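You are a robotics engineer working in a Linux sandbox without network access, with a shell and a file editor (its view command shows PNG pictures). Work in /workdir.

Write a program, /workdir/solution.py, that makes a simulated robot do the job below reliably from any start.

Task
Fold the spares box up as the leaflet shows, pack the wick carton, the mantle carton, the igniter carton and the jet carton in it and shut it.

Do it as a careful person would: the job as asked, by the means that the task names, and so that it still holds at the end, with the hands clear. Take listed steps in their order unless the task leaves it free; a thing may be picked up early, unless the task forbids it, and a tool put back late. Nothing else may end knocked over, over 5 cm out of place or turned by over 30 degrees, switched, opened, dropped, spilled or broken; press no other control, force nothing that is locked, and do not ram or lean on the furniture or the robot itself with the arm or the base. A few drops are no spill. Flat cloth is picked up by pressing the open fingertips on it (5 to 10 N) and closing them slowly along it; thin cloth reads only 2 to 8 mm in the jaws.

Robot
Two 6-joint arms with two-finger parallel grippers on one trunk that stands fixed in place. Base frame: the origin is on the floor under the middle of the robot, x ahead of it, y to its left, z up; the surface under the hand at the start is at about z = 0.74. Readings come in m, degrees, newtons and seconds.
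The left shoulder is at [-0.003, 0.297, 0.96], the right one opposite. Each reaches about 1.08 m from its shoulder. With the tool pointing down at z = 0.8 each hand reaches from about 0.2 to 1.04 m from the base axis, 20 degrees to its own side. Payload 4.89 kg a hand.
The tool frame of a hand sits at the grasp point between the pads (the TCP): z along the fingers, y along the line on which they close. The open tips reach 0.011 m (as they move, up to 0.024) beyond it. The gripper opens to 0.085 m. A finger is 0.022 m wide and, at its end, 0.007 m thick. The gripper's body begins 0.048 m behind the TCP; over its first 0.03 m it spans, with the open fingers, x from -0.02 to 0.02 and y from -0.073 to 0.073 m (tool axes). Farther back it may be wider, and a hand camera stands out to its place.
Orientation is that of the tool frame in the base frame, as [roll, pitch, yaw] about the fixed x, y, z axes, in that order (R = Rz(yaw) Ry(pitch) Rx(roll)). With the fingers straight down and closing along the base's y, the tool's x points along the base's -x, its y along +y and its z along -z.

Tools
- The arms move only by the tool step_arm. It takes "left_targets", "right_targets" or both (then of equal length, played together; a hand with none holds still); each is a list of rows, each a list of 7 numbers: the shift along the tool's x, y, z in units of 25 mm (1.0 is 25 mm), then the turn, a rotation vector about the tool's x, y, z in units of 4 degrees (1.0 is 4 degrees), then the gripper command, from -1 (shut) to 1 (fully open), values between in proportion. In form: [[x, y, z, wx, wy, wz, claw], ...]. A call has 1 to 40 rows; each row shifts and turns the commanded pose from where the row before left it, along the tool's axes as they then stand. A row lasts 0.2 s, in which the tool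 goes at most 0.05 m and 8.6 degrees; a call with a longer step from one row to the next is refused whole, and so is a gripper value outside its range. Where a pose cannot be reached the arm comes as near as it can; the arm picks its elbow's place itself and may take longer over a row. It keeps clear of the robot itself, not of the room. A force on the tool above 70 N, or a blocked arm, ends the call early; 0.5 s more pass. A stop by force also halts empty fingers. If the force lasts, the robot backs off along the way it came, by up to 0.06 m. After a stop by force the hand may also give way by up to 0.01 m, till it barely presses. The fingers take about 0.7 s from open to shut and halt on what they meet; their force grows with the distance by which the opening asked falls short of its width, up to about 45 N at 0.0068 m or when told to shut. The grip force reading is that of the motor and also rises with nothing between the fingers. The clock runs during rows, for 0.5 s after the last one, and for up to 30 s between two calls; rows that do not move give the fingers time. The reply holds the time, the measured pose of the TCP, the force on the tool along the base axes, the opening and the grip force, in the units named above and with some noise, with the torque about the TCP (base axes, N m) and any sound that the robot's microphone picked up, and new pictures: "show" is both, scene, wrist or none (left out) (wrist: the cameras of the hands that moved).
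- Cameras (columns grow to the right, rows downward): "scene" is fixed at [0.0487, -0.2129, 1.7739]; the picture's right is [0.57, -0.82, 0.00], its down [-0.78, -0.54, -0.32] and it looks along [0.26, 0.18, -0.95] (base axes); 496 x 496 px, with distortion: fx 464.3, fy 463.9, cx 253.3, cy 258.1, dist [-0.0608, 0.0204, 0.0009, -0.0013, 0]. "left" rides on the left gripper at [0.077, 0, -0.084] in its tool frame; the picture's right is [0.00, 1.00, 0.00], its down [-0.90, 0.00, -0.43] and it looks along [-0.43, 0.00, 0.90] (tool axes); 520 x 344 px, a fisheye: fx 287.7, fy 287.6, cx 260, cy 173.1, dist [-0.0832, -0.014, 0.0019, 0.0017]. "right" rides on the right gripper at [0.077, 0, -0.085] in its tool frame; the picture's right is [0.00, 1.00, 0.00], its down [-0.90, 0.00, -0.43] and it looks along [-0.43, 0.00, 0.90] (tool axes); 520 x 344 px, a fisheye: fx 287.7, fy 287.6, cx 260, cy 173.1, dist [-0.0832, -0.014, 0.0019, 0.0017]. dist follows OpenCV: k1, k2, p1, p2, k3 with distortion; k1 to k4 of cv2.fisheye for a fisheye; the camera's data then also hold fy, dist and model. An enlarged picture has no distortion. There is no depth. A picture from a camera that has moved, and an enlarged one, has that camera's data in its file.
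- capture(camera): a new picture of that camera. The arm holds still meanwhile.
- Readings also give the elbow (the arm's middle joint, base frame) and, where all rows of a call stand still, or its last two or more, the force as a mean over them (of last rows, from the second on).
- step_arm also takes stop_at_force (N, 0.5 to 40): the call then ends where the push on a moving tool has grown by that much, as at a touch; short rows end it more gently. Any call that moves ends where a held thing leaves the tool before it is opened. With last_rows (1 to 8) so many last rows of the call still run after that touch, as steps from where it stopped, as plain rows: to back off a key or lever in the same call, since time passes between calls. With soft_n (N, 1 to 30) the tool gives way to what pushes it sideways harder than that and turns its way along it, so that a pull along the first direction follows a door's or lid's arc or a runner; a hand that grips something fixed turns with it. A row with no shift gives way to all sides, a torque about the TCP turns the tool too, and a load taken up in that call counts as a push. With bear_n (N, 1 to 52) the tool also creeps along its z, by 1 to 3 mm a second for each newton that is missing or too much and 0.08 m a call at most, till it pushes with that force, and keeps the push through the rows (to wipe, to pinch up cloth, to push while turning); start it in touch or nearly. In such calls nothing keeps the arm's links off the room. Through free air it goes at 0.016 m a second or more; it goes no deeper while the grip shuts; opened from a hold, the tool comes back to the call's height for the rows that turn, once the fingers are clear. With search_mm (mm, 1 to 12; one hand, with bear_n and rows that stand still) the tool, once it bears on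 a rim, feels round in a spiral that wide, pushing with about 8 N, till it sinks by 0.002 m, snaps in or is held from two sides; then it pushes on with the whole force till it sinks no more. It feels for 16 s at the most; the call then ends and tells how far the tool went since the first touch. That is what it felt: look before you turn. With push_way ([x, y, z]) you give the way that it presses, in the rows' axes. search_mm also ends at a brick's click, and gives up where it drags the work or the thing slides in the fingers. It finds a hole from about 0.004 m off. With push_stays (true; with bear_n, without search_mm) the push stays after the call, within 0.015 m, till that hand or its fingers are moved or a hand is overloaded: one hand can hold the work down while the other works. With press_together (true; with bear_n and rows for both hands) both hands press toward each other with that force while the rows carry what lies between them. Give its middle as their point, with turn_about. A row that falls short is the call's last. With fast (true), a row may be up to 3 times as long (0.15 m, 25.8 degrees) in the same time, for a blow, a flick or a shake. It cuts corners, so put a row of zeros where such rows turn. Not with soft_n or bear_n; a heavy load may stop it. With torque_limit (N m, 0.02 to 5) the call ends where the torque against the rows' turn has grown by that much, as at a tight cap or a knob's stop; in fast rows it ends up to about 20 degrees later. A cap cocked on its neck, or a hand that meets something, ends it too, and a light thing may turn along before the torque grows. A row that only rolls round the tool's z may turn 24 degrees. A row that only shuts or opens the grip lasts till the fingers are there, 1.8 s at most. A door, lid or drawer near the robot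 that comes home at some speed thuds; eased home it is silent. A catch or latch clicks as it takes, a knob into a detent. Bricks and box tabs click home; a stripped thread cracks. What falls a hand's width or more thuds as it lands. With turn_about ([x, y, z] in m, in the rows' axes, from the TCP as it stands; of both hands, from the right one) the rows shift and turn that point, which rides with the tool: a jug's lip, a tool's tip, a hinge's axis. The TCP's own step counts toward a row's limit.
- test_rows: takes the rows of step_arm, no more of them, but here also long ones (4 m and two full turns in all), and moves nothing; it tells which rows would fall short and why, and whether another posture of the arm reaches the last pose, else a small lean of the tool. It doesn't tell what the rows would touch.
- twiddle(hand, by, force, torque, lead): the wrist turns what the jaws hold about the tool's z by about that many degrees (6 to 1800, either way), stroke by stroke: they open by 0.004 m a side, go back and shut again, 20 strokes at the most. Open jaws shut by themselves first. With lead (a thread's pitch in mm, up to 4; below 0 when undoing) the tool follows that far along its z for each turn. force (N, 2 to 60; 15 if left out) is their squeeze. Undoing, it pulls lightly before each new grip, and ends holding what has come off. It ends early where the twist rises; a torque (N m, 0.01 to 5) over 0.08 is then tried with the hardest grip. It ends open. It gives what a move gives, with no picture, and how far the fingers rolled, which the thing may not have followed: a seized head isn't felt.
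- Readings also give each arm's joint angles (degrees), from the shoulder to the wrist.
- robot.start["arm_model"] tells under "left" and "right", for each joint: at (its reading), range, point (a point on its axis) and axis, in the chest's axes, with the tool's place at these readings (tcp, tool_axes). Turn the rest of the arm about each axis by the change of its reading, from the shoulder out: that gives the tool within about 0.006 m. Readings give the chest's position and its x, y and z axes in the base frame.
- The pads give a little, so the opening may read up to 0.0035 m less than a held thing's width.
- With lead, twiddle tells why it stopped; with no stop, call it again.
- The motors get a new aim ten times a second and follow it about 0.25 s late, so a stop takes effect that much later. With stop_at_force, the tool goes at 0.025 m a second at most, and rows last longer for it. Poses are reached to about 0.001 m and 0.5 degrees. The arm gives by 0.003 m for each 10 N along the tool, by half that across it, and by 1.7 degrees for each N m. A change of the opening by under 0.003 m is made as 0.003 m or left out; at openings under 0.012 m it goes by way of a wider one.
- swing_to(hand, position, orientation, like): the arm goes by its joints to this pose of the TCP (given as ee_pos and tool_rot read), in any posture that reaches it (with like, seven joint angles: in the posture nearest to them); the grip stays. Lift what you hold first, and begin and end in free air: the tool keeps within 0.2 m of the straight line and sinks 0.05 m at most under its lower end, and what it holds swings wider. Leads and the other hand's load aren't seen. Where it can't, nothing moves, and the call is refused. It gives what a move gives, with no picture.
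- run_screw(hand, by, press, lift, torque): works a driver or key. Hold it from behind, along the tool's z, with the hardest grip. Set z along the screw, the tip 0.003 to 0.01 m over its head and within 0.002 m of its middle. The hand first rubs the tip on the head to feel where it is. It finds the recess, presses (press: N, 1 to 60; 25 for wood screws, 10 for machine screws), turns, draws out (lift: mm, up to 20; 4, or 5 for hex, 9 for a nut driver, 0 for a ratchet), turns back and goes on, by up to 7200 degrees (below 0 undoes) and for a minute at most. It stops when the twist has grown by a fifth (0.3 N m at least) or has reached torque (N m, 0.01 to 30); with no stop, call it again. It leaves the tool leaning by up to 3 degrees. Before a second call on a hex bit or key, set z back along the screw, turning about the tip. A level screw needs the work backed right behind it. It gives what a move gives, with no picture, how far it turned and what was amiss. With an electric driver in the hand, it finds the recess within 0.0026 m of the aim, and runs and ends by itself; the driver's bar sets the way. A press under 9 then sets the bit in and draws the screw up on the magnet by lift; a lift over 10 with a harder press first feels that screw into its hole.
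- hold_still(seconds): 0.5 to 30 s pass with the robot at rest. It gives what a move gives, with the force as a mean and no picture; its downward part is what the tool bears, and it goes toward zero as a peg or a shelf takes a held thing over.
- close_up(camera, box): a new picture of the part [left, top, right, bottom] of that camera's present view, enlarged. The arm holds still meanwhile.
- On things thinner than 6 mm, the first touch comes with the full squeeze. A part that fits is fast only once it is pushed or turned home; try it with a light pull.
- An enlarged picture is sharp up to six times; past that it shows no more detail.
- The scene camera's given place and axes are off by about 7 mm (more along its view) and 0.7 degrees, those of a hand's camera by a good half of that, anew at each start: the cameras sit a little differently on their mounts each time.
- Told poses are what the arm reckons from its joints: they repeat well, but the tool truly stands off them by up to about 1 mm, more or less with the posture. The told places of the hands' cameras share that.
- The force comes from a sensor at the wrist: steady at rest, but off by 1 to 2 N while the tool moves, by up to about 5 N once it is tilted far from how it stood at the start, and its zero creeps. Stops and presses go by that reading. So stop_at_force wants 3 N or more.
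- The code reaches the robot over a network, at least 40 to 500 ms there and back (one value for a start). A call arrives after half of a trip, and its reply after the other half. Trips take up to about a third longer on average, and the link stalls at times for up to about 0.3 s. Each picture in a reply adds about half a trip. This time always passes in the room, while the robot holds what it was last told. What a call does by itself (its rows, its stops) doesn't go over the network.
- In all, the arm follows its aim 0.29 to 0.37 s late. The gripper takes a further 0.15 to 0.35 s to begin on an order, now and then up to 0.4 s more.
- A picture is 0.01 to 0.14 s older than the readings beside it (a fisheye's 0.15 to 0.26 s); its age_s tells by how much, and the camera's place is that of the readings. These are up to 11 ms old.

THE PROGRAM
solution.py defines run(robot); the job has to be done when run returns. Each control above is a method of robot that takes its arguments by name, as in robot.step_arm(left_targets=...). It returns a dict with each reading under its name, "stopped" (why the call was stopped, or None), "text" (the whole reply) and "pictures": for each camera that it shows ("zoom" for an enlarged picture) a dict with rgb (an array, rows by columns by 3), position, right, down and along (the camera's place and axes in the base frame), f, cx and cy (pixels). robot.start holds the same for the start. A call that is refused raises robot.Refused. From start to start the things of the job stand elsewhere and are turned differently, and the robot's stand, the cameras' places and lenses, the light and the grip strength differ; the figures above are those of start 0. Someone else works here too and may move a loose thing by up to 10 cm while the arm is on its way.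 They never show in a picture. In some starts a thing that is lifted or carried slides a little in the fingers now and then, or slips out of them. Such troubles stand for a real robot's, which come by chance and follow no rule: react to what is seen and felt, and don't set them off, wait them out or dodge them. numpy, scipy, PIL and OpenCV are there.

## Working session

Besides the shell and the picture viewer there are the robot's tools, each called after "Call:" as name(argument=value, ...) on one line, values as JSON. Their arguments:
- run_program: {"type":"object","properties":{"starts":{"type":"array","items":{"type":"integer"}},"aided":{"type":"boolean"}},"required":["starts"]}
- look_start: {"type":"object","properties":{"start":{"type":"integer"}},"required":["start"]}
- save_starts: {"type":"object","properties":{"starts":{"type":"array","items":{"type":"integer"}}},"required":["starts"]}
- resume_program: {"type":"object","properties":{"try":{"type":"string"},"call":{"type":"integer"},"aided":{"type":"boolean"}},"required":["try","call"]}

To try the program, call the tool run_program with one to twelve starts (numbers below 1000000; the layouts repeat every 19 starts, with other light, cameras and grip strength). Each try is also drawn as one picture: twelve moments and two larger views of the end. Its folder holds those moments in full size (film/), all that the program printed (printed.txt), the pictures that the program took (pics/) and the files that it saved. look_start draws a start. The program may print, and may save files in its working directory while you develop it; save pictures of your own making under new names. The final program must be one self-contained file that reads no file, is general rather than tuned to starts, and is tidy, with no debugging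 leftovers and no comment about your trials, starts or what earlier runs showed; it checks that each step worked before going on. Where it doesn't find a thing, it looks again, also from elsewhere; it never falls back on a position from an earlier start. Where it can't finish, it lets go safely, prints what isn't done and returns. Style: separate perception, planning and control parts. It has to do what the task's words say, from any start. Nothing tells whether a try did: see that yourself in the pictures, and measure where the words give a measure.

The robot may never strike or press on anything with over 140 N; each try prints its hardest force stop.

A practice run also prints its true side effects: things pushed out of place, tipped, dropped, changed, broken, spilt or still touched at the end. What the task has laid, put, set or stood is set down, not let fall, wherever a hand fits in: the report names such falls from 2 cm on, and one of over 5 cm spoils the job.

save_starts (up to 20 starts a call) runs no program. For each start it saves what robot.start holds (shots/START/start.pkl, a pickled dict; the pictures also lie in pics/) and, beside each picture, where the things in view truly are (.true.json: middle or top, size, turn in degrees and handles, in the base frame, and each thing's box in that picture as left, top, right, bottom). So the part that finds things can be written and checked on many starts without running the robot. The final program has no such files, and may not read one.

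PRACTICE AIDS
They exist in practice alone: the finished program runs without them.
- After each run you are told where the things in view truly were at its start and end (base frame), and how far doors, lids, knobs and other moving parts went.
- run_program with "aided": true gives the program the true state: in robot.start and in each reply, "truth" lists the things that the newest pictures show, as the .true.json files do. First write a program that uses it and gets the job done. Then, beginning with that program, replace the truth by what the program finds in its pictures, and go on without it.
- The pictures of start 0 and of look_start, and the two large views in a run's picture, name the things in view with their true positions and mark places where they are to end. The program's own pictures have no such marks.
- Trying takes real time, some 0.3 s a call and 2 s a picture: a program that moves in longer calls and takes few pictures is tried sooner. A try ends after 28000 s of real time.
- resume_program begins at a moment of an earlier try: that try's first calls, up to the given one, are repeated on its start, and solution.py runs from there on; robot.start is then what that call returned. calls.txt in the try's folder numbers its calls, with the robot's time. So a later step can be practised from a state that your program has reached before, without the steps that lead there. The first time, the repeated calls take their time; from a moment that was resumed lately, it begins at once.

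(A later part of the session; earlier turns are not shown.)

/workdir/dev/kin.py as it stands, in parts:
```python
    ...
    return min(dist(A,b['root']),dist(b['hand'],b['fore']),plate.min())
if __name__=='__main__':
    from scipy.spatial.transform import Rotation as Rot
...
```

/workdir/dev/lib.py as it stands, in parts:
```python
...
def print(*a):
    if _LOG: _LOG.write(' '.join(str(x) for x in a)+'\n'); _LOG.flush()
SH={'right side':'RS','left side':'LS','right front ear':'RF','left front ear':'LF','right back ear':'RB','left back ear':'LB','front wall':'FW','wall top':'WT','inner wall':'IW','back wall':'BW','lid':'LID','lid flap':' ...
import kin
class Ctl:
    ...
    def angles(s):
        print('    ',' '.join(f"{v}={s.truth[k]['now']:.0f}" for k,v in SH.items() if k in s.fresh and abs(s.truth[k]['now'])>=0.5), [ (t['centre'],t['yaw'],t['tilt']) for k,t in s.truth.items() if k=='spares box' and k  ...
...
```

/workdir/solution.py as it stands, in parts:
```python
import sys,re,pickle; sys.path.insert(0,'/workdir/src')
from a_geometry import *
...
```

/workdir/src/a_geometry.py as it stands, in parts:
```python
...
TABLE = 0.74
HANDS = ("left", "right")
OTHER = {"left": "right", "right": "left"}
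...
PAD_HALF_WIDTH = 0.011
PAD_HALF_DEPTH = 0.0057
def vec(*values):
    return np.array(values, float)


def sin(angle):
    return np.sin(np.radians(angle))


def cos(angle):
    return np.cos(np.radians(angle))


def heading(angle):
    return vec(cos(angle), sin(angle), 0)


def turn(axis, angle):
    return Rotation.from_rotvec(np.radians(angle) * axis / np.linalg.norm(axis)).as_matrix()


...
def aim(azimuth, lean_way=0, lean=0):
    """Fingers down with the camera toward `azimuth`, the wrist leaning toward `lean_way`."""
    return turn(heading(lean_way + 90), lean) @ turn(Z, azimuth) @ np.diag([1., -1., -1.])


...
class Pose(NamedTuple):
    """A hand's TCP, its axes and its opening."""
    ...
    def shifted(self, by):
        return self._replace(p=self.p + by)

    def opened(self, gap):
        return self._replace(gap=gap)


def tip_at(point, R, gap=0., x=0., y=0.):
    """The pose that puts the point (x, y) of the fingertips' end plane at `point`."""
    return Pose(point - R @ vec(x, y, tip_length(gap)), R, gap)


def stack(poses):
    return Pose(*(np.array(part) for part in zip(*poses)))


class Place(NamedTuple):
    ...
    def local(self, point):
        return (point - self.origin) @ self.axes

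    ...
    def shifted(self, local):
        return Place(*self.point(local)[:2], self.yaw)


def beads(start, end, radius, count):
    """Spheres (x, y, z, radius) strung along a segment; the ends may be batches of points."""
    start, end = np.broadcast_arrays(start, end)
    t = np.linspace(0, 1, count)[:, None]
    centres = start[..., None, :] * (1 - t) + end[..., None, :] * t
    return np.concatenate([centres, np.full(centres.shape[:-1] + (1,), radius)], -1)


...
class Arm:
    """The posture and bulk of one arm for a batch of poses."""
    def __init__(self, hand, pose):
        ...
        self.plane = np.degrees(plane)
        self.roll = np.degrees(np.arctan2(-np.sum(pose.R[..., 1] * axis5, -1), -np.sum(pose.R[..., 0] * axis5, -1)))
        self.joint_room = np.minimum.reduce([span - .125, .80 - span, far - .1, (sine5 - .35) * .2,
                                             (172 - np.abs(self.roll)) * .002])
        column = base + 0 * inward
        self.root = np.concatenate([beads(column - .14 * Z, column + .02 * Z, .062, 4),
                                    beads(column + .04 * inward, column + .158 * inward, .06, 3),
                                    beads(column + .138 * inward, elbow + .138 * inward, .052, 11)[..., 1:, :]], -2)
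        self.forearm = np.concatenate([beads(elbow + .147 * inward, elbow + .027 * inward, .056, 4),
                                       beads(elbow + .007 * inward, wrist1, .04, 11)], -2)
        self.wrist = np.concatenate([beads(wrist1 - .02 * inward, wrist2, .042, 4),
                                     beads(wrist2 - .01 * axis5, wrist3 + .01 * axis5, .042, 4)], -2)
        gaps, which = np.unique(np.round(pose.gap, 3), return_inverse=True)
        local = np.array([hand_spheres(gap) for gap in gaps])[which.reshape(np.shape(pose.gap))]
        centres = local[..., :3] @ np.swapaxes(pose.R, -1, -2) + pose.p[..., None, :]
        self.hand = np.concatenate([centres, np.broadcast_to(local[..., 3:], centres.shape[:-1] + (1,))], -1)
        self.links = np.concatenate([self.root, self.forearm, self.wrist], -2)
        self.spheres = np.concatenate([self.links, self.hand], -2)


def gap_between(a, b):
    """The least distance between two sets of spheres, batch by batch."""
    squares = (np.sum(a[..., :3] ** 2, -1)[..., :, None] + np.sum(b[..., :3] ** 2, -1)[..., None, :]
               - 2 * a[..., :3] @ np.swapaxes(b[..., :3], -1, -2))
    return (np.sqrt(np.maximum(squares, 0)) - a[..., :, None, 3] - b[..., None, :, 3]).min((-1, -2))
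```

```bash
cd /workdir; cat > /tmp/b.py <<'E'
exec(open('/tmp/a.py').read().split('for i,(W,t)')[0])
np.set_printoptions(precision=3,suppress=True)
def arg(a,b):
    D=np.linalg.norm(a[:,None,:3]-b[None,:,:3],axis=-1)-a[:,None,3]-b[None,:,3]; i,j=np.unravel_index(D.argmin(),D.shape); return round(D[i,j]*1000),int(i),int(j)
for i,(W,t) in enumerate(res):
    A={h:Arm(h,stack([Pose(*q) for q in W[h]])) for h in W}
    ms=list(re.finditer(r'(left|right) hand would fall short: row (\d+).*?\(row \d+: ([^;]*);',t))
    if not ms: continue
    m=min(ms,key=lambda m:int(m.group(2))); h=m.group(1); k=int(m.group(2))-1; why=m.group(3)
    if k<4: continue
    if 'other' in why:
        r=arg(A['left'].spheres[k],A['right'].spheres[k])
        if r[0]>17: print(i,h,r,'prev',arg(A['left'].spheres[k-1],A['right'].spheres[k-1])[0])
    elif i%2==0:
        B=A[h]; print(i,'body',W[h][k][0],'hr',arg(B.hand[k],B.root[k]),'wr',arg(B.wrist[k],B.root[k]),'j',round(B.joint_room[k]*1000),B.wrist[k][0,:3],B.wrist[k][-1,:3])
print([getattr(A['left'],n).shape[1] for n in K])
E
python3 /tmp/b.py
```

```text
4 right (51, 17, 39) prev 54
10 right (45, 39, 15) prev 51
11 left (22, 52, 62) prev 23
24 body [0.232 0.383 0.802] hr (313, 21, 16) wr (296, 5, 16) j 38 [0.278 0.11  0.911] [0.169 0.238 0.986]
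35 left (23, 39, 28) prev 25
43 left (22, 34, 39) prev 26
56 right (19, 32, 36) prev 23
92 right (21, 36, 32) prev 27
95 left (18, 36, 39) prev 20
101 left (19, 36, 39) prev 22
109 left (43, 39, 17) prev 46
110 right (45, 17, 39) prev 49
115 left (19, 36, 39) prev 22
117 left (18, 24, 39) prev 22
118 right (47, 39, 17) prev 53
129 left (19, 36, 39) prev 21
152 right (52, 14, 39) prev 56
153 left (18, 36, 39) prev 21
157 left (18, 36, 31) prev 21
160 body [0.214 0.302 0.802] hr (390, 21, 16) wr (290, 4, 16) j 130 [0.312 0.153 1.044] [0.218 0.311 1.044]
172 right (43, 14, 39) prev 50
182 body [0.222 0.217 0.798] hr (100, 6, 6) wr (32, 4, 7) j 21 [0.18  0.389 1.04 ] [0.231 0.213 1.04 ]
184 body [0.242 0.449 0.811] hr (13, 24, 5) wr (79, 4, 8) j 70 [0.092 0.589 1.052] [0.254 0.627 0.976]
186 body [0.276 0.457 0.885] hr (14, 24, 6) wr (61, 0, 3) j -27 [0.1   0.483 1.127] [0.282 0.464 1.127]
188 body [0.261 0.354 0.877] hr (4, 24, 5) wr (49, 0, 3) j -36 [0.115 0.455 1.119] [0.27  0.358 1.119]
190 body [0.321 0.366 0.778] hr (87, 24, 5) wr (29, 4, 7) j 18 [0.179 0.474 1.02 ] [0.33 0.37 1.02]
192 body [0.352 0.414 0.844] hr (118, 15, 6) wr (31, 0, 3) j 13 [0.159 0.474 1.053] [0.313 0.378 1.081]
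194 body [0.308 0.368 0.805] hr (63, 24, 5) wr (30, 0, 3) j 16 [0.164 0.472 1.047] [0.318 0.371 1.047]
196 body [0.275 0.377 0.762] hr (89, 3, 0) wr (26, 4, 7) j 15 [0.199 0.415 0.98 ] [0.289 0.255 0.97 ]
198 body [0.34  0.196 0.834] hr (91, 24, 6) wr (30, 4, 7) j 19 [0.185 0.446 1.029] [0.308 0.311 1.045]
200 body [0.214 0.231 0.826] hr (44, 25, 6) wr (32, 0, 3) j 4 [0.163 0.401 1.068] [0.223 0.228 1.068]
202 body [0.297 0.533 0.78 ] hr (109, 15, 5) wr (26, 4, 7) j 15 [0.119 0.532 1.022] [0.302 0.542 1.022]
204 body [0.253 0.342 0.792] hr (32, 24, 5) wr (36, 0, 3) j 19 [0.167 0.474 1.052] [0.318 0.374 1.023]
206 body [0.284 0.405 0.847] hr (17, 25, 6) wr (32, 0, 3) j -19 [0.121 0.474 1.089] [0.293 0.41  1.089]
208 body [0.16  0.488 0.87 ] hr (19, 9, 1) wr (64, 0, 3) j -1 [0.106 0.509 1.115] [0.286 0.508 1.076]
210 body [0.25  0.38  0.909] hr (9, 25, 6) wr (47, 0, 3) j -62 [0.093 0.442 1.126] [0.234 0.325 1.144]
214 body [0.266 0.27  0.811] hr (86, 6, 6) wr (34, 0, 3) j 16 [0.177 0.424 1.053] [0.276 0.269 1.053]
218 body [0.41  0.484 0.894] hr (132, 20, 6) wr (30, 0, 3) j 1 [0.117 0.505 1.066] [0.295 0.484 1.108]
224 body [0.244 0.386 0.799] hr (46, 15, 5) wr (26, 0, 3) j 3 [0.141 0.486 1.059] [0.309 0.418 1.03 ]
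226 body [0.305 0.444 0.816] hr (89, 15, 5) wr (29, 0, 3) j 7 [0.135 0.497 1.058] [0.313 0.45  1.058]
228 body [0.281 0.498 0.881] hr (-7, 25, 6) wr (55, 0, 3) j -38 [0.065 0.484 1.126] [0.236 0.548 1.113]
230 body [0.252 0.407 0.811] hr (44, 15, 5) wr (30, 0, 3) j -3 [0.122 0.496 1.071] [0.3   0.461 1.043]
232 body [0.251 0.362 0.902] hr (14, 13, 5) wr (68, 0, 3) j -52 [0.098 0.452 1.144] [0.26  0.366 1.144]
234 body [0.261 0.393 0.76 ] hr (74, 3, 0) wr (27, 4, 7) j 17 [0.2   0.427 0.987] [0.302 0.276 0.968]
236 body [0.309 0.389 0.812] hr (85, 15, 6) wr (31, 0, 3) j 12 [0.156 0.48  1.054] [0.318 0.393 1.054]
238 body [0.308 0.356 0.846] hr (14, 25, 6) wr (29, 0, 3) j -22 [0.099 0.489 1.087] [0.279 0.479 1.053]
240 body [0.207 0.379 0.858] hr (4, 5, 5) wr (45, 0, 3) j -30 [0.121 0.458 1.111] [0.275 0.361 1.089]
242 body [0.166 0.214 0.841] hr (28, 24, 5) wr (32, 0, 3) j -11 [0.145 0.391 1.083] [0.175 0.209 1.083]
244 body [0.399 0.33  0.782] hr (106, 21, 9) wr (35, 4, 7) j 21 [0.205 0.428 0.946] [0.298 0.278 0.996]
246 body [0.264 0.33  0.899] hr (22, 24, 5) wr (112, 0, 3) j 28 [0.155 0.506 1.154] [0.321 0.446 1.104]
252 body [0.325 0.4   0.769] hr (117, 24, 1) wr (25, 4, 7) j 14 [0.171 0.488 1.011] [0.334 0.405 1.011]
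254 body [0.173 0.304 0.88 ] hr (21, 0, 5) wr (141, 4, 9) j 112 [0.272 0.433 1.121] [0.35  0.286 1.044]
256 body [0.244 0.525 0.883] hr (7, 24, 5) wr (55, 0, 3) j -35 [0.071 0.485 1.125] [0.248 0.534 1.125]
258 body [0.295 0.405 0.848] hr (77, 15, 5) wr (30, 0, 3) j -2 [0.151 0.458 1.071] [0.295 0.346 1.083]
[17, 15, 8, 26]
```

```bash
cd /workdir
cat runs/024_start1/log.txt | cut -c1-170; cat runs/025_start1/log.txt | head -14 | cut -c1-170; grep -v '^     ' runs/022_start1/log.txt | head -75 | cut -c1-150
```

```text
[] #1 l: e=(0.3,0.6,11.0) a=1.1 F=(-9.1,-2.8,44.7) g=0   
[24] #2 r: e=(0.2,0.2,0.4) a=0.1 F=(-0.1,1.3,5.9) g=24 | lF=(-8.3,-2.8,44.5)   
     RS=90 LS=90 LF=90 RB=-26 LB=-39 FW=90 WT=98 IW=56 [([0.445, 0.16, 0.741], 5.0, 0)]
[z0.011] #5 r: e=(0.3,-0.7,-1.6) a=0.7 F=(2.0,0.6,1.4) g=20 | lF=(-8.4,-2.8,44.6)   
     RS=90 LS=90 LF=90 RB=-26 LB=-39 FW=89 WT=85 IW=78 [([0.445, 0.16, 0.741], 5.0, 0)]
24.2
[z0.013] #7 r: e=(0.7,-2.9,-2.7) a=0.3 F=(3.2,-5.5,-1.7) g=9 | lF=(-7.9,-2.9,44.6)   
     RS=90 LS=90 LF=90 RB=-26 LB=-39 FW=90 WT=72 IW=108 [([0.445, 0.16, 0.741], 5.0, 0)]
27.8
[z0.015] #9 r: e=(0.5,-0.9,-4.7) a=0.3 F=(2.2,0.1,-6.8) g=9 | lF=(-7.7,-3.0,44.5)   
     RS=90 LS=90 LF=90 RB=-26 LB=-39 FW=90 WT=72 IW=108 [([0.446, 0.16, 0.741], 4.0, 0)]
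27.3
[z0.017] #11 r: e=(0.4,-0.6,-6.7) a=0.2 F=(2.8,3.6,-10.6) g=9 | lF=(-7.4,-3.3,44.3)   
     RS=90 LS=90 LF=90 RB=-26 LB=-39 FW=90 WT=72 IW=108 [([0.446, 0.16, 0.741], 4.0, 0)]
27.3
[z0.019] #13 r: e=(-0.0,-0.6,-7.4) a=0.4 F=(3.5,5.2,-12.5) g=9 | lF=(-7.3,-5.0,48.3)   
     RS=90 LS=90 LF=90 RB=-26 LB=-39 FW=90 WT=72 IW=108 [([0.446, 0.16, 0.742], 4.0, 0)]
27.2
[down] #15 r: e=(-0.2,-0.9,-2.7) a=0.4 F=(1.3,-1.6,-3.0) g=9 | lF=(-6.9,-4.7,47.0)   
     RS=90 LS=90 LF=90 RB=-26 LB=-39 FW=90 WT=72 IW=108 [([0.446, 0.16, 0.741], 4.0, 0)]
[] #17 r: e=(-0.3,-0.5,-2.8) a=0.4 F=(-0.4,0.0,0.1) g=30 | lF=(-6.3,-4.6,46.7)   
     RS=90 LS=90 LF=90 RB=-26 LB=-39 FW=90 WT=76 IW=102 [([0.446, 0.16, 0.741], 4.0, 0)]
[rise] #19 r: e=(-0.7,-0.2,-2.1) a=0.2 F=(-0.1,0.0,0.3) g=30 | lF=(-5.8,-4.2,46.2)   
     RS=90 LS=90 LF=90 RB=-26 LB=-39 FW=90 WT=77 IW=102 [([0.446, 0.16, 0.741], 4.0, 0)]
[] #1 r: e=(-0.4,-0.2,-0.5) a=0.4 F=(-0.5,0.2,0.4) g=0 | lF=(-6.0,-4.6,46.3)   
[press] #2 r: e=(0.7,0.4,0.3) a=0.3 F=(0.1,-0.2,0.9) g=0 | lF=(-5.7,-4.4,46.6)   
     RS=90 LS=90 LF=90 RB=-26 LB=-39 FW=89 WT=78 IW=101 [([0.446, 0.16, 0.741], 4.0, 0)]
[press] #5 r: e=(1.1,-0.1,2.4) a=0.4 F=(0.6,-0.3,4.1) g=0 | lF=(-5.4,-4.4,46.5)   ['heard: click, click']
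     RS=90 LS=90 LF=90 RB=-26 LB=-39 FW=89 WT=81 IW=98 [([0.446, 0.16, 0.741], 4.0, 0)]
[press] #7 r: e=(1.1,0.2,6.1) a=0.4 F=(-2.2,-0.4,12.3) g=0 | lF=(-4.8,-4.3,46.1)   
     RS=90 LS=90 LF=90 RB=-26 LB=-39 FW=90 WT=81 IW=98 [([0.446, 0.16, 0.741], 4.0, 0)]
[press] #9 r: e=(0.9,1.0,9.5) a=0.4 F=(-3.2,-0.4,19.1) g=0 | lF=(-4.5,-4.5,45.6)   
     RS=90 LS=90 LF=90 RB=-26 LB=-39 FW=91 WT=86 IW=93 [([0.446, 0.16, 0.741], 4.0, 0)]
[press] #11 r: e=(1.1,1.2,12.9) a=0.4 F=(-4.6,-1.8,27.3) g=0 | lF=(-4.3,-4.4,45.2)   
     RS=90 LS=90 LF=90 RB=-26 LB=-39 FW=91 WT=92 IW=86 [([0.446, 0.16, 0.741], 4.0, 0)]
clock: 238.2
left_ee_pos: [0.4407, 0.2195, 0.7666]
left_tool_rot: [-178.5, -47.0, -86.3]
[rise] #1 r: e=(0.0,0.0,0.0) a=0.0 F=(0.0,0.1,-0.1) g=85   
[park] #2 r: e=(0.2,-0.0,0.7) a=0.2 F=(0.0,0.3,0.3) g=0   
[hold above] #3 l: e=(-0.2,-0.8,-0.0) a=0.2 F=(-0.7,-2.0,1.2) g=0   
[hold low] #4 l: e=(-0.7,0.8,-0.1) a=0.3 F=(-0.4,-2.3,1.3) g=0   
[hold] #5 l: e=(-0.2,0.7,3.1) a=0.3 F=(-2.8,-2.8,14.5) g=0   
[hold] #6 l: e=(-0.2,0.9,9.3) a=0.8 F=(-5.5,-3.9,33.4) g=0   
[hold] #7 l: e=(-0.2,1.1,12.2) a=1.1 F=(-7.1,-4.1,43.5) g=0   
[relax] #8 l: e=(3.9,1.6,12.2) a=1.3 F=(4.2,-3.0,40.6) g=0   
   box [0.4464 0.158 ] 4.42 5
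[above] #10 r: e=(-0.3,-0.3,-0.8) a=0.3 F=(-0.6,-0.6,-0.4) g=40 | lF=(3.7,-3.3,41.0)   
[low] #11 r: e=(-0.2,0.0,0.5) a=0.3 F=(-0.8,0.2,-0.2) g=40 | lF=(3.6,-2.7,40.7)   
[down] #12 r: e=(0.8,0.1,1.2) a=0.3 F=(0.3,-0.2,2.9) g=40 | lF=(3.6,-3.0,40.7)   
[in-5.0] #13 r: e=(2.9,-0.4,1.1) a=0.8 F=(8.8,2.3,0.0) g=40 | lF=(2.2,-2.7,41.3)   
[in-6.2] #14 r: e=(3.5,-0.3,1.1) a=0.9 F=(10.3,0.2,-0.1) g=40 | lF=(1.1,-2.6,41.6)   
[A up] #15 r: e=(3.4,-0.6,0.2) a=0.9 F=(8.4,-0.8,-0.5) g=40 | lF=(-0.1,-2.5,42.0)   
[swap] #16 r: e=(3.9,-0.9,0.7) a=1.0 F=(10.4,-1.3,0.9) g=40 | lF=(-0.9,-1.9,42.0)   
[arc] #17 r: e=(3.0,-0.5,1.6) a=0.9 F=(9.2,-1.6,1.8) g=40 | lF=(-2.4,-1.9,42.7)   
[over] #18 cl=16 r: e=(2.5,0.3,9.9) a=0.7 F=(3.9,-2.3,18.5) g=41 | lF=(-2.0,-1.7,41.8)   
[back] #21 cl=16 r: e=(-0.2,0.3,0.2) a=0.4 F=(-0.7,0.1,-0.3) g=40 | lF=(-2.4,-2.1,42.1)   
   box [0.444 0.158] 4.28 5
[rise] #23 r: e=(-0.1,-0.3,-0.6) a=0.4 F=(-0.4,-0.3,-0.6) g=40 | lF=(-2.8,-1.9,43.0)   
[] #24 r: e=(-0.6,0.7,-1.0) a=0.3 F=(-0.7,0.0,0.5) g=0 | lF=(-2.5,-2.1,42.2)   
[above] #25 r: e=(0.3,0.6,0.1) a=0.2 F=(-0.4,-0.1,-0.1) g=40 | lF=(-2.3,-1.9,42.4)   
[low] #26 r: e=(0.5,0.2,0.4) a=0.2 F=(-0.4,0.1,0.4) g=40 | lF=(-2.2,-1.9,42.6)   
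[down] #27 r: e=(-0.8,0.3,1.7) a=0.2 F=(-2.2,-1.3,3.5) g=40 | lF=(-2.0,-2.0,42.3)   
[in-5.0] #28 r: e=(-3.7,-0.5,0.8) a=0.7 F=(-10.7,-1.9,4.2) g=40 | lF=(-1.7,-1.9,41.7)   
[in-6.5] #29 r: e=(-4.7,-0.8,0.8) a=0.8 F=(-15.3,-1.1,5.0) g=40 | lF=(-0.8,-1.7,41.0)   
[A up] #30 r: e=(-4.2,-0.9,0.4) a=1.0 F=(-13.3,-2.8,2.0) g=40 | lF=(0.6,-1.9,41.1)   
[swap] #31 r: e=(-4.9,-1.1,0.6) a=1.3 F=(-14.8,-3.0,2.0) g=40 | lF=(1.2,-1.9,40.6)   
[arc] #32 r: e=(-3.5,0.2,1.7) a=0.8 F=(-12.9,-1.4,5.2) g=40 | lF=(3.5,-1.8,40.1)   
[over] #33 r: e=(-1.7,0.7,8.4) a=0.4 F=(-10.2,-3.4,18.7) g=41 | lF=(4.0,-1.5,40.0)   
[back] #36 r: e=(-0.2,-0.3,0.7) a=0.3 F=(-0.5,0.1,-0.2) g=40 | lF=(3.1,-1.9,40.4)   
   box [0.446  0.1586] 4.73 5
[ear above] #38 r: e=(0.1,-0.2,0.5) a=0.4 F=(-0.7,0.2,0.3) g=0 | lF=(2.5,-1.6,41.1)   
[] #39 r: e=(-0.3,-0.6,-0.1) a=0.4 F=(-1.0,0.2,0.0) g=0 | lF=(2.6,-2.3,41.3)   
[ear over] #40 r: e=(-0.2,-0.5,-0.8) a=0.4 F=(-0.1,-0.4,-0.4) g=0 | lF=(2.6,-1.5,41.1)   
[back] #43 r: e=(0.3,-0.7,0.2) a=0.5 F=(-0.1,-0.2,0.0) g=0 | lF=(2.4,-1.0,41.1)   
   box [0.446  0.1586] 4.73 5
[] #45 r: e=(0.7,0.1,-0.4) a=0.5 F=(-0.5,-0.2,-0.4) g=0 | lF=(2.0,-1.2,41.1)   
[ear above] #46 r: e=(0.0,0.8,-0.2) a=0.2 F=(-0.7,0.0,0.0) g=0 | lF=(2.0,-1.4,41.0)   
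[] #47 r: e=(-0.4,-0.3,0.2) a=0.2 F=(-0.8,0.1,-0.2) g=0 | lF=(1.8,-1.8,41.7)   
[ear over] #48 r: e=(-0.0,-0.7,0.0) a=0.5 F=(-1.1,-0.9,-0.3) g=0 | lF=(1.7,-1.5,41.3)   
[back] #51 r: e=(-0.1,-0.3,0.1) a=0.5 F=(-0.3,0.1,-0.2) g=0 | lF=(1.4,-1.4,41.4)   
   box [0.446  0.1586] 4.73 5
[above] #53 r: e=(-0.5,-0.7,0.4) a=0.5 F=(-0.1,0.1,-0.1) g=30 | lF=(1.1,-1.3,41.4)   
[low] #54 r: e=(-0.2,0.6,0.6) a=0.2 F=(-0.3,-0.3,0.1) g=30 | lF=(1.0,-1.6,41.4)   
[down] #55 r: e=(0.0,0.4,1.6) a=0.2 F=(-0.1,-1.6,2.4) g=30 | lF=(1.4,-1.6,41.4)   
[in-5.0] #56 r: e=(0.3,-3.4,1.2) a=0.8 F=(-0.8,-12.8,4.3) g=30 | lF=(1.2,-0.7,41.2)   
[A up] #57 r: e=(0.8,-3.2,0.6) a=0.9 F=(0.8,-13.7,2.5) g=30 | lF=(0.6,0.3,41.4)   
[swap] #58 r: e=(1.1,-3.7,0.2) a=0.5 F=(3.2,-14.7,2.4) g=30 | lF=(0.2,1.7,41.7)   
[arc] #60 r: e=(0.7,-0.4,1.4) a=0.2 F=(1.5,-4.0,1.7) g=30 | lF=(-0.3,2.0,41.9)   
[up] #61 r: e=(0.1,0.4,1.4) a=0.2 F=(-0.2,-2.3,1.4) g=30 | lF=(-0.3,1.8,42.1)   
[top20] #63 r: e=(-0.3,0.2,1.5) a=0.2 F=(0.0,-4.1,1.6) g=30 | lF=(-0.3,1.9,42.0)   
[top40] #65 r: e=(-0.1,-0.3,2.6) a=0.2 F=(-0.3,-5.2,3.5) g=30 | lF=(-0.3,2.1,42.0)   
[top60] #67 r: e=(-0.2,0.4,3.1) a=0.2 F=(-0.5,-4.5,3.3) g=30 | lF=(-0.1,1.9,42.0)   
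[top88] #69 r: e=(-0.2,1.6,3.7) a=0.3 F=(0.0,-0.6,4.6) g=30 | lF=(-0.2,1.8,42.2)   
[roll] #71 r: e=(-0.3,1.2,2.4) a=0.5 F=(-0.9,0.1,3.4) g=30 | lF=(-0.1,1.7,42.0)   
[down0.036] #73 r: e=(-0.2,1.4,3.9) a=0.1 F=(-1.6,-0.5,8.4) g=31 | lF=(-0.2,1.6,41.7)   
[down0.028] #75 r: e=(-0.1,2.0,6.0) a=0.3 F=(-1.8,-1.0,6.0) g=30  stopped in row 4 (right hand): the held thing left the tool; the commanded  
```

```bash
cd /workdir/src
python3 - <<'E'
s=open('a_geometry.py').read()
s=s.replace("""        self.forearm = np.concatenate([beads(elbow + .147 * inward, elbow + .027 * inward, .056, 4),
""","""        self.forearm = np.concatenate([beads(elbow + .15 * inward, elbow + .15 * inward, .083, 1),
                                       beads(elbow + .08 * inward, elbow + .027 * inward, .056, 2),
""")
s=s.replace("""        self.links = np.concatenate([self.root, self.forearm, self.wrist], -2)
        self.spheres = np.concatenate([self.links, self.hand], -2)
""","""        self.links = np.concatenate([self.root, self.forearm, self.wrist], -2)
        self.spheres = np.concatenate([self.links, self.hand], -2)
""")
s+='''

CARD = 0.003


class Panel(NamedTuple):
    """A panel of the flat blank. The blank's frame: origin under the bottom's middle, y toward the lid."""
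    parent: str
    hinge: np.ndarray       # the middle of its crease
    way: float              # the heading from the crease to the free edge
    length: float           # from the crease to the free edge
    outline: np.ndarray


def blank_panels():
    def panel(parent, hinge, way, length, outline, mirror=1):
        scale = vec(mirror, 1) / 1000
        return Panel(parent, vec(*(hinge * scale), CARD / 2), way, length / 1000, np.array(outline) * scale)

    def both_halves(half):
        return half + [(-x, y) for x, y in reversed(half)]

    panels = {
        "bottom": panel("", (0, 0), 0, 0, both_halves([(91.5, -96.7), (91.5, 96.5)])),
        "front wall": panel("bottom", (0, -96.7), 270, 40.6, both_halves([(93, -137.3), (93, -96.7)])),
        "wall top": panel("front wall", (0, -137.3), 270, 6.8, both_halves([(88.5, -144.1), (88.5, -137.3)])),
        "inner wall": panel("wall top", (0, -144.1), 270, 39.4, both_halves(
            [(34, -183.5), (34, -187), (68, -187), (68, -183.5), (86.5, -183.5), (88.5, -144.1)])),
        "back wall": panel("bottom", (0, 96.5), 90, 40.6, both_halves([(93, 96.5), (93, 137.1)])),
        "lid": panel("back wall", (0, 137.1), 90, 182.7, both_halves([(88, 137.1), (88, 319.8)])),
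        "flap": panel("lid", (0, 319.8), 90, 32, both_halves([(82, 319.8), (71, 352)])),
    }
    for name, s in (("left", -1), ("right", 1)):
        side, way = f"{name} side", 90 - 90 * s
        panels[side] = panel("bottom", (91.5, 0), way, 41, [(91.5, -93.2), (132.5, -93.2), (132.5, 93.2), (91.5, 93.2)], s)
        panels[f"{name} front ear"] = panel(side, (113, -93.2), 270, 53.8, [
            (95, -147), (121, -147), (131, -128), (131, -93.2), (95, -93.2)], s)
        panels[f"{name} back ear"] = panel(side, (113, 93.2), 90, 47.8, [
            (95, 93.2), (131, 93.2), (131, 120), (121, 141), (95, 141)], s)
        panels[f"{name} wing"] = panel("lid", (86.5, 228), way, 33.5, [
            (88, 143), (95, 145), (103, 151), (112, 164), (120, 180), (120, 301), (88, 313)], s)
    return panels


PANELS = blank_panels()
SIDES = ("left side", "right side")
FRONT_EARS = ("left front ear", "right front ear")
BACK_EARS = ("left back ear", "right back ear")
WINGS = ("left wing", "right wing")
BACK_HINGE = PANELS["back wall"].hinge
WALL_HEIGHT = 0.0436

CARTON_HEIGHT = 0.017
CARTONS = {"igniter": (.058, .032), "wick": (.100, .026), "mantle": (.056, .044), "jet": (.044, .036)}
BOARD_SIZE = (.14, .30)
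BOARD_HEIGHT = 0.011
LEAFLET_WIDTH, LEAFLET_DEPTH, LEAFLET_HEIGHT, LEAFLET_LEAN = .42, .2, .265, 26


def crease_turn(panel, angle):
    return turn(heading(panel.way - 90), angle)


@dataclass
class Box:
    """The blank's place and how far each crease is bent. `rocked`: it lies on its lid, the tray raised."""
    place: Place
    angles: dict = field(default_factory=lambda: dict.fromkeys(PANELS, 0.))
    rocked: bool = False

    def bent(self, angles):
        return replace(self, angles={**self.angles, **angles})

    def frames(self):
        """For each panel the turn and shift that take it from the flat blank to where it is in the box's frame."""
        R = turn(X, -self.angles["back wall"] * self.rocked)
        frames = {"bottom": (R, BACK_HINGE - R @ BACK_HINGE)}
        for name, panel in PANELS.items():
            if panel.parent:
                R0, t0 = frames[panel.parent]
                R = crease_turn(panel, self.angles[name])
                frames[name] = R0 @ R, R0 @ (panel.hinge - R @ panel.hinge) + t0
        return frames

    def spheres(self):
        """Small spheres along the outlines and across the panels, in the box's frame."""
        parts = []
        for name, (R, t) in self.frames().items():
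            corners = np.c_[PANELS[name].outline, np.full(len(PANELS[name].outline), CARD / 2)] @ R.T + t
            ends = np.roll(corners, 1, 0)
            if name in ("bottom", "lid"):
                corners, ends = np.r_[corners, corners[:2]], np.r_[ends, corners[2:]]
            parts += [beads(a, b, CARD / 2, int(np.linalg.norm(b - a) / .025) + 2)[1:] for a, b in zip(corners, ends)]
        return np.concatenate(parts)


@dataclass
class Block:
    """Something on the table to keep clear of: a cuboid whose -y face may lean back."""
    place: Place
    size: tuple
    height: float
    lean: float = 0.

    def gap_to(self, spheres):
        x, y, z = np.moveaxis(self.place.local(spheres[..., :3]), -1, 0)
        half_x, half_y = self.size[0] / 2, self.size[1] / 2
        front = z * sin(self.lean) - (y + half_y) * cos(self.lean)
        beyond = np.stack([np.abs(x) - half_x, np.maximum(front, y - half_y), z - self.height])
        return (np.linalg.norm(np.maximum(beyond, 0), axis=0) + np.minimum(beyond.max(0), 0) - spheres[..., 3]).min(-1)


@dataclass
class Scene:
    """What is known of the table."""
    box: Box = None
    leaflet: Block = None
    board: Block = None
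    cartons: dict = field(default_factory=dict)     # the Block of each carton that is not packed
    table_edge: float = None                        # the x of the table's near edge

    def blocks(self):
        return [block for block in (self.leaflet, self.board, *self.cartons.values()) if block]
'''
open('a_geometry.py','w').write(s)
E
cat > c_planning.py <<'E'
from a_geometry import *  # DEV


# ======================================================================================
# Planning, 1: the hands' paths for each step, in the box's frame
# ======================================================================================

class Lever:
    """An open hand that levers a flat panel up by its free edge and bends it over.

    The sides of the fingertips push on the edge and carry it up by friction. The first finger lifts it a
    little; the second then takes over with its tip lower down, so that the edge lies on its flat side.
    """
    LEAD = 0.004

    def __init__(self, name, along, azimuth, gap, first_lift, push, length=None):
        panel = PANELS[name]
        self.out = heading(panel.way)
        self.hinge = panel.hinge * vec(1, 1, 0) + along * np.abs(heading(panel.way + 90))
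        self.length = length or panel.length
        self.R, self.gap, self.first_lift, self.push = aim(azimuth), gap, first_lift, push
        self.face = -np.sign(self.R[:, 0] @ self.out) * PAD_HALF_WIDTH

    def toe(self, finger, radius, height, lead, tilt):
        """Finger -1 (first) or 1 at `radius` from the crease; finger 1 is `lead` ahead and `tilt` lower."""
        half, across = self.gap / 2 + PAD_HALF_DEPTH, self.R[:, 1]
        R = (turn(np.cross(Z, across), np.degrees(tilt / 2 / half))
             @ turn(np.cross(self.out, across), np.degrees(lead / 2 / half)) @ self.R)
        point = self.hinge + radius * self.out + finger * half * across + height * Z
        return tip_at(point, R, self.gap, self.face, finger * half)

    def beside(self, radius, height):
        return self.toe(-1, radius, height, -self.LEAD, 0)

    def lift(self, radius, floor, until=48):
        """From pushing the edge with the tips at `radius` and `floor` to where friction is no longer needed."""
        tilt, short = self.first_lift + .001, self.length - radius

        def reach(height):
            return np.sqrt(self.length ** 2 - height ** 2) - short

        poses = [self.toe(-1, reach(h), h + floor, -self.LEAD, h) for h in np.linspace(0, tilt, 7)[1:]]
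        poses += [self.toe(-1, reach(tilt), tilt + floor, lead, tilt) for lead in (-self.LEAD / 2, 0)]
        poses += [self.toe(1, reach(tilt) - .001, floor, lead, tilt) for lead in (self.LEAD / 2, self.LEAD, self.LEAD)]
        for arc in np.arange(self.first_lift + .0015, self.length * np.radians(until), .0015) / self.length:
            poses.append(self.toe(1, self.length * np.cos(arc) - short - .001,
                                  self.length * np.sin(arc) - self.first_lift + floor, self.LEAD, tilt))
        return poses

    def bend(self, angle, radius=None, height=0.):
        """Both fingertips on the panel's outer face, the panel at `angle`, its crease at `height`."""
        radius = radius or self.length - .01
        point = (self.hinge + (radius * cos(angle) + CARD / 2 * sin(angle)) * self.out
                 + (height + CARD / 2 + radius * sin(angle) - CARD / 2 * cos(angle)) * Z)
        return tip_at(point, self.R, self.gap, self.face)

    def above(self):
        return self.beside(self.length + .008, .08)

    def key_poses(self, peak):
        start = self.length + .008
        return [self.above(), self.beside(start, 0), self.toe(1, .8 * self.length, .01, self.LEAD, self.first_lift),
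                self.bend(peak), self.bend(60).shifted(.06 * Z)]


class Sweep:
    """Shut fingers that sweep an ear round the end of its raised side."""
    START, PEAK = -75, 142

    def __init__(self, name, azimuth):
        self.sx, self.sy = np.sign(PANELS[name].hinge[:2])
        self.R = aim(azimuth)

    def at(self, angle, height=.015):
        along = vec(-self.sx * sin(angle), self.sy * cos(angle), 0)
        normal = vec(self.sx * cos(angle), self.sy * sin(angle), 0)
        x, y, _ = np.abs(normal @ self.R)
        bulk = max(PAD_HALF_WIDTH * x + PAD_HALF_DEPTH * y, .0075 * x + .013 * y)
        pivot = vec(self.sx * .094, self.sy * .0932, height)
        return tip_at(pivot + .032 * along + (CARD / 2 + bulk) * normal, self.R)

    def above(self):
        return self.at(self.START, .08)

    def key_poses(self):
        return [self.above()] + [self.at(angle) for angle in (self.START, 0, 70, self.PEAK)] + [self.at(70, .08)]


class RollOver(Lever):
    """A lever that goes on to roll the front wall over its ears and to pinch the inner wall home."""
    OUTER_FACE = PANELS["front wall"].hinge[1] - CARD / 2

    def __init__(self, azimuth):
        super().__init__("front wall", 0, 270, .03, .014, 9, length=.0868)
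        self.across = aim(azimuth)

    def upright(self):
        return [tip_at(self.hinge + (CARD / 2 + self.length * cos(a)) * self.out + (self.length * sin(a) - .014) * Z,
                       self.R, self.gap, self.face) for a in (62, 72, 82, 90)]

    def top_over(self):
        return [self.bend(90 + angle, .031, .0406) for angle in (10, 20, 30, 40, 50, 60, 74, 88)]

    def straddle(self, height, gap, middle):
        """The fingers on both sides of the front wall, their middle that far inside its outer face."""
        return tip_at(vec(0, self.OUTER_FACE + middle, height), self.across, gap)

    def inner_down(self):
        return [self.straddle(height, .033, .0127) for height in (.043, .036, .028, .02, .011)]

    def on_top(self, height):
        return self.straddle(height, 0, .0062)

    def key_poses(self):
        start = self.length + .008
        return [self.above(), self.beside(start, 0), self.upright()[-1], self.top_over()[-1],
                self.inner_down()[0], self.inner_down()[-1], self.on_top(.09)]


def pressing(x, y, lean_way, lean):
    """Shut fingers that lean out of the way and press the card down at (x, y)."""
    return tip_at(vec(x, y, CARD), aim(lean_way + 180, lean_way, lean), x=-PAD_HALF_WIDTH)


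def about_back_hinge(angle, y, z):
    return BACK_HINGE + turn(X, angle) @ vec(0, y, z)


class Rock:
    """With the lid held flat, the tray is swung up about the back wall's crease, and later let down again."""
    PEAK = 91
    lid_press = pressing(0, .27, 90, 45)
    lid_hold = tip_at(vec(-.008, .169, CARD), aim(270, 270, 15), x=PAD_HALF_WIDTH)

    @staticmethod
    def swing(angle, squeeze=.003):
        return tip_at(about_back_hinge(-angle, -.1947 + squeeze, .012), aim(270), .04, -PAD_HALF_WIDTH)

    @staticmethod
    def on_lid(angle, clear=0.):
        return tip_at(about_back_hinge(angle, .17, CARD / 2 + clear), aim(270, 90, 30), x=-PAD_HALF_WIDTH)

    @staticmethod
    def on_bottom(angle):
        return tip_at(about_back_hinge(-angle, -.12, CARD / 2), aim(270), x=PAD_HALF_WIDTH)


class Shut:
    """The left hand carries the lid over by its far corner; then both hands squeeze the wings in.

    Angles are those of the lid against the table: 0 open flat, 180 shut.
    """
    GAP, LEAN = .072, 30
    RIDGE, ENTERED = 127, 147
    WIDE, TIGHT = .112, .083
    corner = aim(90, 0, LEAN)
    front_pinch = aim(180, 180, 15)

    @staticmethod
    def lid_point(angle, radius, depth):
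        return about_back_hinge(min(angle, 90), .0406, 0) + turn(X, angle) @ vec(0, radius, depth)

    @classmethod
    def pinch(cls, x=-.03, y=-.093, z=.027, gap=.03):
        return tip_at(vec(x, y, z), cls.front_pinch, gap)

    @classmethod
    def behind(cls, angle, radius):
        """The left hand's inner fingertip on the lid's outer face."""
        point = cls.lid_point(angle, radius, -CARD / 2) + (cls.WIDE - cls.GAP * cos(cls.LEAN)) * X
        return tip_at(point, cls.corner, cls.GAP, -PAD_HALF_WIDTH, -cls.GAP / 2)

    @classmethod
    def far_wing(cls, angle, x):
        return tip_at(cls.lid_point(angle, .158, .025) + x * X + cls.creep(angle), cls.corner, cls.GAP, 0, cls.GAP / 2)

    @classmethod
    def near_wing(cls, angle, x):
        return tip_at(cls.lid_point(angle, .15, .027) - x * X + cls.creep(angle), aim(180, 180, 6), 0, -PAD_HALF_WIDTH)

    @classmethod
    def creep(cls, angle):
        return -.003 * (angle - cls.RIDGE) / (cls.ENTERED - cls.RIDGE) * Y

    @classmethod
    def carry(cls, start):
        return ([cls.behind(angle, .1842).shifted(-.015 * Z) for angle in np.linspace(start, 90, 16)]
                + [cls.behind(angle, .169) for angle in np.linspace(90, 124, 10)])

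    @classmethod
    def let_go(cls):
        return [cls.pinch(-.036, -.093, .05, .02), cls.pinch(-.06, -.16, .07, .02), cls.pinch(-.14, -.16, .2, .02)]


SPOTS = {"igniter": (0, .056), "wick": (.005, .01), "mantle": (.033, -.042), "jet": (-.03, -.043)}


def carton_grasp(name, azimuth, height, gap, at=(0, 0)):
    """Fingers across a carton that lies along x; the hand's height is that at which they will hold it."""
    return tip_at(vec(*at, height), aim(azimuth), CARTONS[name][1]).opened(gap)


def side_pinch(side, azimuth, height, gap):
    return tip_at(vec(PANELS[side].hinge[0], 0, height), aim(azimuth), gap)


# ======================================================================================
# Planning, 2: the ways to do each step, and where the box has to lie for them
# ======================================================================================

class Way(NamedTuple):
    """One way to do a step: who works along which path, where the other hand presses, and poses to check."""
    hand: str
    path: object
    hold: Pose
    moments: list       # dicts of hand: stacked poses; a hand that is left out is parked


def held_way(hand, path, poses, hold):
    return Way(hand, path, hold, [{hand: stack(poses), OTHER[hand]: stack([hold])},
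                                  {OTHER[hand]: stack([hold, hold.shifted(.08 * Z)])}])


def bottom_holds(hand, distance, lean):
    s = 1 if hand == "left" else -1
    return [pressing(0, s * distance, 180 - 90 * s + swerve, lean) for swerve in (0, -35, 35)]


def side_ways(name):
    for hand, along, distance in (("right", .01, .05), ("left", .01, .03)):
        for azimuth in (180, 0):
            lever = Lever(name, along, azimuth, .04, .006, 12.5)
            for hold in bottom_holds(OTHER[hand], distance, 45):
                yield held_way(hand, lever, lever.key_poses(160), hold)


def ear_ways(name):
    hand, distance, lean = ("right", .05, 45) if name in FRONT_EARS else ("left", .01, 35)
    for azimuth in (180, 90, 270):
        sweep = Sweep(name, azimuth)
        for hold in bottom_holds(OTHER[hand], distance, lean):
            yield held_way(hand, sweep, sweep.key_poses(), hold)


def front_ways():
    for hold in bottom_holds("left", .05, 45):
        roll = RollOver(180)
        yield held_way("right", roll, roll.key_poses(), hold)


def swing_ways():
    swing = [Rock.swing(angle) for angle in (0, 45, Rock.PEAK)] + [Rock.swing(0, -.01).shifted(.08 * Z)]
    lid = [Rock.lid_hold, Rock.lid_hold.shifted(.2 * Z)]
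    yield held_way("right", Rock, swing + lid, Rock.lid_press)


def lid_panel_ways(name):
    along, azimuths, peak = (0, (90,), 178) if name == "flap" else (.007, (180, 0), 100)
    for azimuth in azimuths:
        lever = Lever(name, along, azimuth, .03, .005, 14)
        yield held_way("left", lever, lever.key_poses(peak), Rock.lid_hold)


def lower_ways():
    left = [Rock.on_lid(0, .08), Rock.on_lid(0), Rock.on_lid(0), Rock.on_lid(0), Rock.on_lid(35), Rock.on_lid(55)]
    right = [Rock.lid_hold, Rock.lid_hold, Rock.on_bottom(85), Rock.on_bottom(35), Rock.on_bottom(0), Rock.on_bottom(0)]
    yield Way("right", Rock, None, [{"left": stack(left), "right": stack(right)}])


def pack_ways(name):
    for hand, azimuth in itertools.product(("right", "left"), (180, 0)):
        poses = [carton_grasp(name, azimuth, height, CARTONS[name][1], SPOTS[name]) for height in (.006, .1)]
        yield Way(hand, azimuth, None, [{hand: stack(poses)}])


def shut_ways():
    carry, ridge = Shut.carry(25), Shut.far_wing(Shut.RIDGE, Shut.WIDE)
    pairs = [(pose, Shut.pinch()) for pose in (carry[0].shifted(vec(0, .03, .1)), carry[0], carry[8], carry[16], ridge)]
    pairs += [(ridge, pose) for pose in Shut.let_go() + [Shut.near_wing(Shut.RIDGE, .14).shifted(.04 * Z)]]
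    pairs += [(Shut.far_wing(angle, Shut.TIGHT), Shut.near_wing(angle, Shut.TIGHT)) for angle in (Shut.RIDGE, Shut.ENTERED)]
    pairs += [(Shut.far_wing(Shut.ENTERED, Shut.WIDE), Shut.near_wing(Shut.ENTERED, .15).shifted(.05 * Z))]
    left, right = zip(*pairs)
    yield Way("left", Shut, None, [{"left": stack(left), "right": stack(right)},
                                   {"left": stack([Shut.behind(angle, .168) for angle in (160, 183)])}])


def slide_ways(sides):
    for hand, side, azimuth in itertools.product(("right", "left"), sides, (90, 270)):
        poses = [side_pinch(side, azimuth, height, .03) for height in (.01, .1)]
        yield Way(hand, (side, azimuth), None, [{hand: stack(poses)}])


WAYS = {**{name: list(side_ways(name)) for name in SIDES},
        **{name: list(ear_ways(name)) for name in FRONT_EARS + BACK_EARS},
        "front wall": list(front_ways()), "back wall": list(swing_ways()),
        **{name: list(lid_panel_ways(name)) for name in WINGS + ("flap",)},
        "lower": list(lower_ways()), **{name: list(pack_ways(name)) for name in CARTONS}, "shut": list(shut_ways())}

PARKED = {"left": Pose(vec(.52, .5, 1.06), aim(180), 0.), "right": Pose(vec(.48, -.42, 1.06), aim(180), 0.)}


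def own_room(arm, blocks):
    """How far an arm is from its joints' limits, from itself, from the robot's stand and from the blocks."""
    front = np.concatenate([arm.hand, arm.wrist], -2)
    stand = np.hypot(np.maximum(front[..., 0] - .15, 0), np.maximum(front[..., 2] - .7975, 0)) - front[..., 3]
    return np.minimum.reduce([arm.joint_room, stand.min(-1) - .015, gap_between(arm.wrist, arm.root) - .038,
                              gap_between(arm.hand, arm.root) - .027] + [block.gap_to(front) - .006 for block in blocks])


def room_between(a, b):
    return np.minimum.reduce([gap_between(a.links, b.spheres) - .025, gap_between(a.hand, b.links) - .025,
                              gap_between(a.hand, b.hand) * 2])


def placed(places, poses):
    """Poses given in the box's frame, for each of many places of the box."""
    R = Rotation.from_euler("z", places[:, 2:], degrees=True).as_matrix()
    origins = np.c_[places[:, :2], np.full(len(places), TABLE)]
    p = poses.p @ np.swapaxes(R, 1, 2) + origins[:, None]
    return Pose(p, R[:, None] @ poses.R, np.broadcast_to(poses.gap, p.shape[:2]))


def way_room(way, places, blocks):
    """The least room that a way leaves, for each place (rows of x, y, yaw)."""
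    room = np.full(len(places), np.inf)
    for moment in way.moments:
        open_ = np.flatnonzero(room > 0)
        if not len(open_):
            break
        arms = {hand: Arm(hand, placed(places[open_], poses)) for hand, poses in moment.items()}
        rooms = [own_room(arm, blocks).min(1) for arm in arms.values()]
        both = [arms.get(hand) or Arm(hand, PARKED[hand]) for hand in HANDS]
        room[open_] = np.minimum.reduce([room[open_], room_between(*both).min(1), *rooms])
    return room
E
cat > /tmp/a.py <<'E'
import sys,time; sys.path.insert(0,'/workdir/src')
from c_planning import *
np.set_printoptions(precision=0,suppress=True,linewidth=200)
K=('root','forearm','wrist','hand')
def detail(way,place):
    out={}
    for mi,m in enumerate(way.moments):
        A={h:Arm(h,placed(np.array([place]),m[h])) if h in m else Arm(h,placed(np.array([[0,0,0.]]),stack([PARKED[h].shifted(-TABLE*Z)]))) for h in HANDS}
        def put(k,v):
            v=v[0]; i=int(np.argmin(v)); out[k]=min(out.get(k,(9e9,)),(round(v[i]*1000),mi,i))
        for a in K:
            for b in K: put('L'+a+'-R'+b,gap_between(getattr(A['left'],a),getattr(A['right'],b))-(0 if a==b=='hand' else .025))
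        for h in m:
            put(h+' joint',A[h].joint_room); put(h+' wr',gap_between(A[h].wrist,A[h].root)-.038); put(h+' hr',gap_between(A[h].hand,A[h].root)-.027)
    return sorted(out.items(),key=lambda t:t[1])[:3]
if __name__=='__main__':
  for n,W in WAYS.items():
    P=(0.446,0.158,5) if 'side' in n or 'ear' in n or n=='front wall' else (0.468,0.11,-3)
    print(n,np.array([way_room(w,np.array([P]),[])[0]*1000 for w in W]),detail(W[0],P))
E
cp /tmp/a.py /workdir/dev/detail.py; python3 /tmp/a.py
```

```text
left side [ 43.  51. -33.  19.   4. -33.  43. -33.  51.  19. -33.   4.] [('Lhand-Rhand', (21, 0, 3)), ('Lroot-Rhand', (51, 0, 0)), ('Lhand-Rwrist', (53, 0, 3))]
right side [ 19. -33.   1.  42. -33.   1.  19.   4. -33.  14.  14. -33.] [('Lhand-Rhand', (9, 0, 3)), ('Lhand-Rwrist', (59, 0, 3)), ('left joint', (74, 0, 0))]
left front ear [74. 86.  1. 71. 80.  1. 74. 98.  1.] [('left joint', (74, 0, 0)), ('left wr', (81, 0, 0)), ('Lhand-Rhand', (82, 0, 4))]
right front ear [74. 98.  1. 71. 43.  1. 74. 98.  1.] [('left joint', (74, 0, 0)), ('left wr', (81, 0, 0)), ('Lhand-Rhand', (82, 0, 4))]
left back ear [29. 17. 29. 28. 17. 28. -5.  1. -3.] [('left wr', (29, 0, 2)), ('Lhand-Rhand', (34, 0, 4)), ('left joint', (60, 0, 2))]
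right back ear [58. 17. 30. 40. 17. 40. -5. -3.  1.] [('Lhand-Rhand', (29, 0, 4)), ('Lwrist-Rhand', (61, 0, 4)), ('right joint', (97, 0, 0))]
front wall [74. 95.  1.] [('Lhand-Rhand', (62, 0, 3)), ('left joint', (74, 0, 0)), ('left wr', (81, 0, 0))]
back wall [96.] [('Lhand-Rhand', (60, 0, 4)), ('left joint', (96, 0, 0)), ('Lhand-Rwrist', (114, 0, 4))]
left wing [  8. -16.] [('left wr', (8, 0, 1)), ('Lhand-Rhand', (16, 0, 3)), ('left joint', (36, 0, 1))]
right wing [ -6. -32.] [('Lwrist-Rwrist', (-6, 0, 3)), ('Lhand-Rhand', (-3, 0, 3)), ('Lwrist-Rhand', (2, 0, 3))]
flap [62.] [('Lhand-Rhand', (31, 0, 3)), ('Lwrist-Rwrist', (68, 0, 3)), ('Lwrist-Rhand', (69, 0, 3))]
lower [35.] [('Lhand-Rhand', (17, 0, 1)), ('Lhand-Rwrist', (43, 0, 0)), ('left joint', (107, 0, 5))]
igniter [130.  78. 130.   9.] [('right joint', (130, 0, 0)), ('Lroot-Rhand', (169, 0, 1)), ('Lhand-Rwrist', (194, 0, 1))]
wick [130.  72. 130.  20.] [('right joint', (130, 0, 0)), ('Lroot-Rhand', (191, 0, 1)), ('Lforearm-Rforearm', (222, 0, 0))]
mantle [130.  62. 130.  28.] [('right joint', (130, 0, 0)), ('Lforearm-Rforearm', (240, 0, 0)), ('Lroot-Rhand', (240, 0, 1))]
jet [130.  70. 130.  34.] [('right joint', (130, 0, 0)), ('Lroot-Rhand', (189, 0, 1)), ('Lroot-Rwrist', (233, 0, 0))]
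shut [18.] [('Lforearm-Rwrist', (18, 0, 8)), ('Lforearm-Rhand', (30, 0, 8)), ('Lroot-Rwrist', (44, 0, 8))]
```

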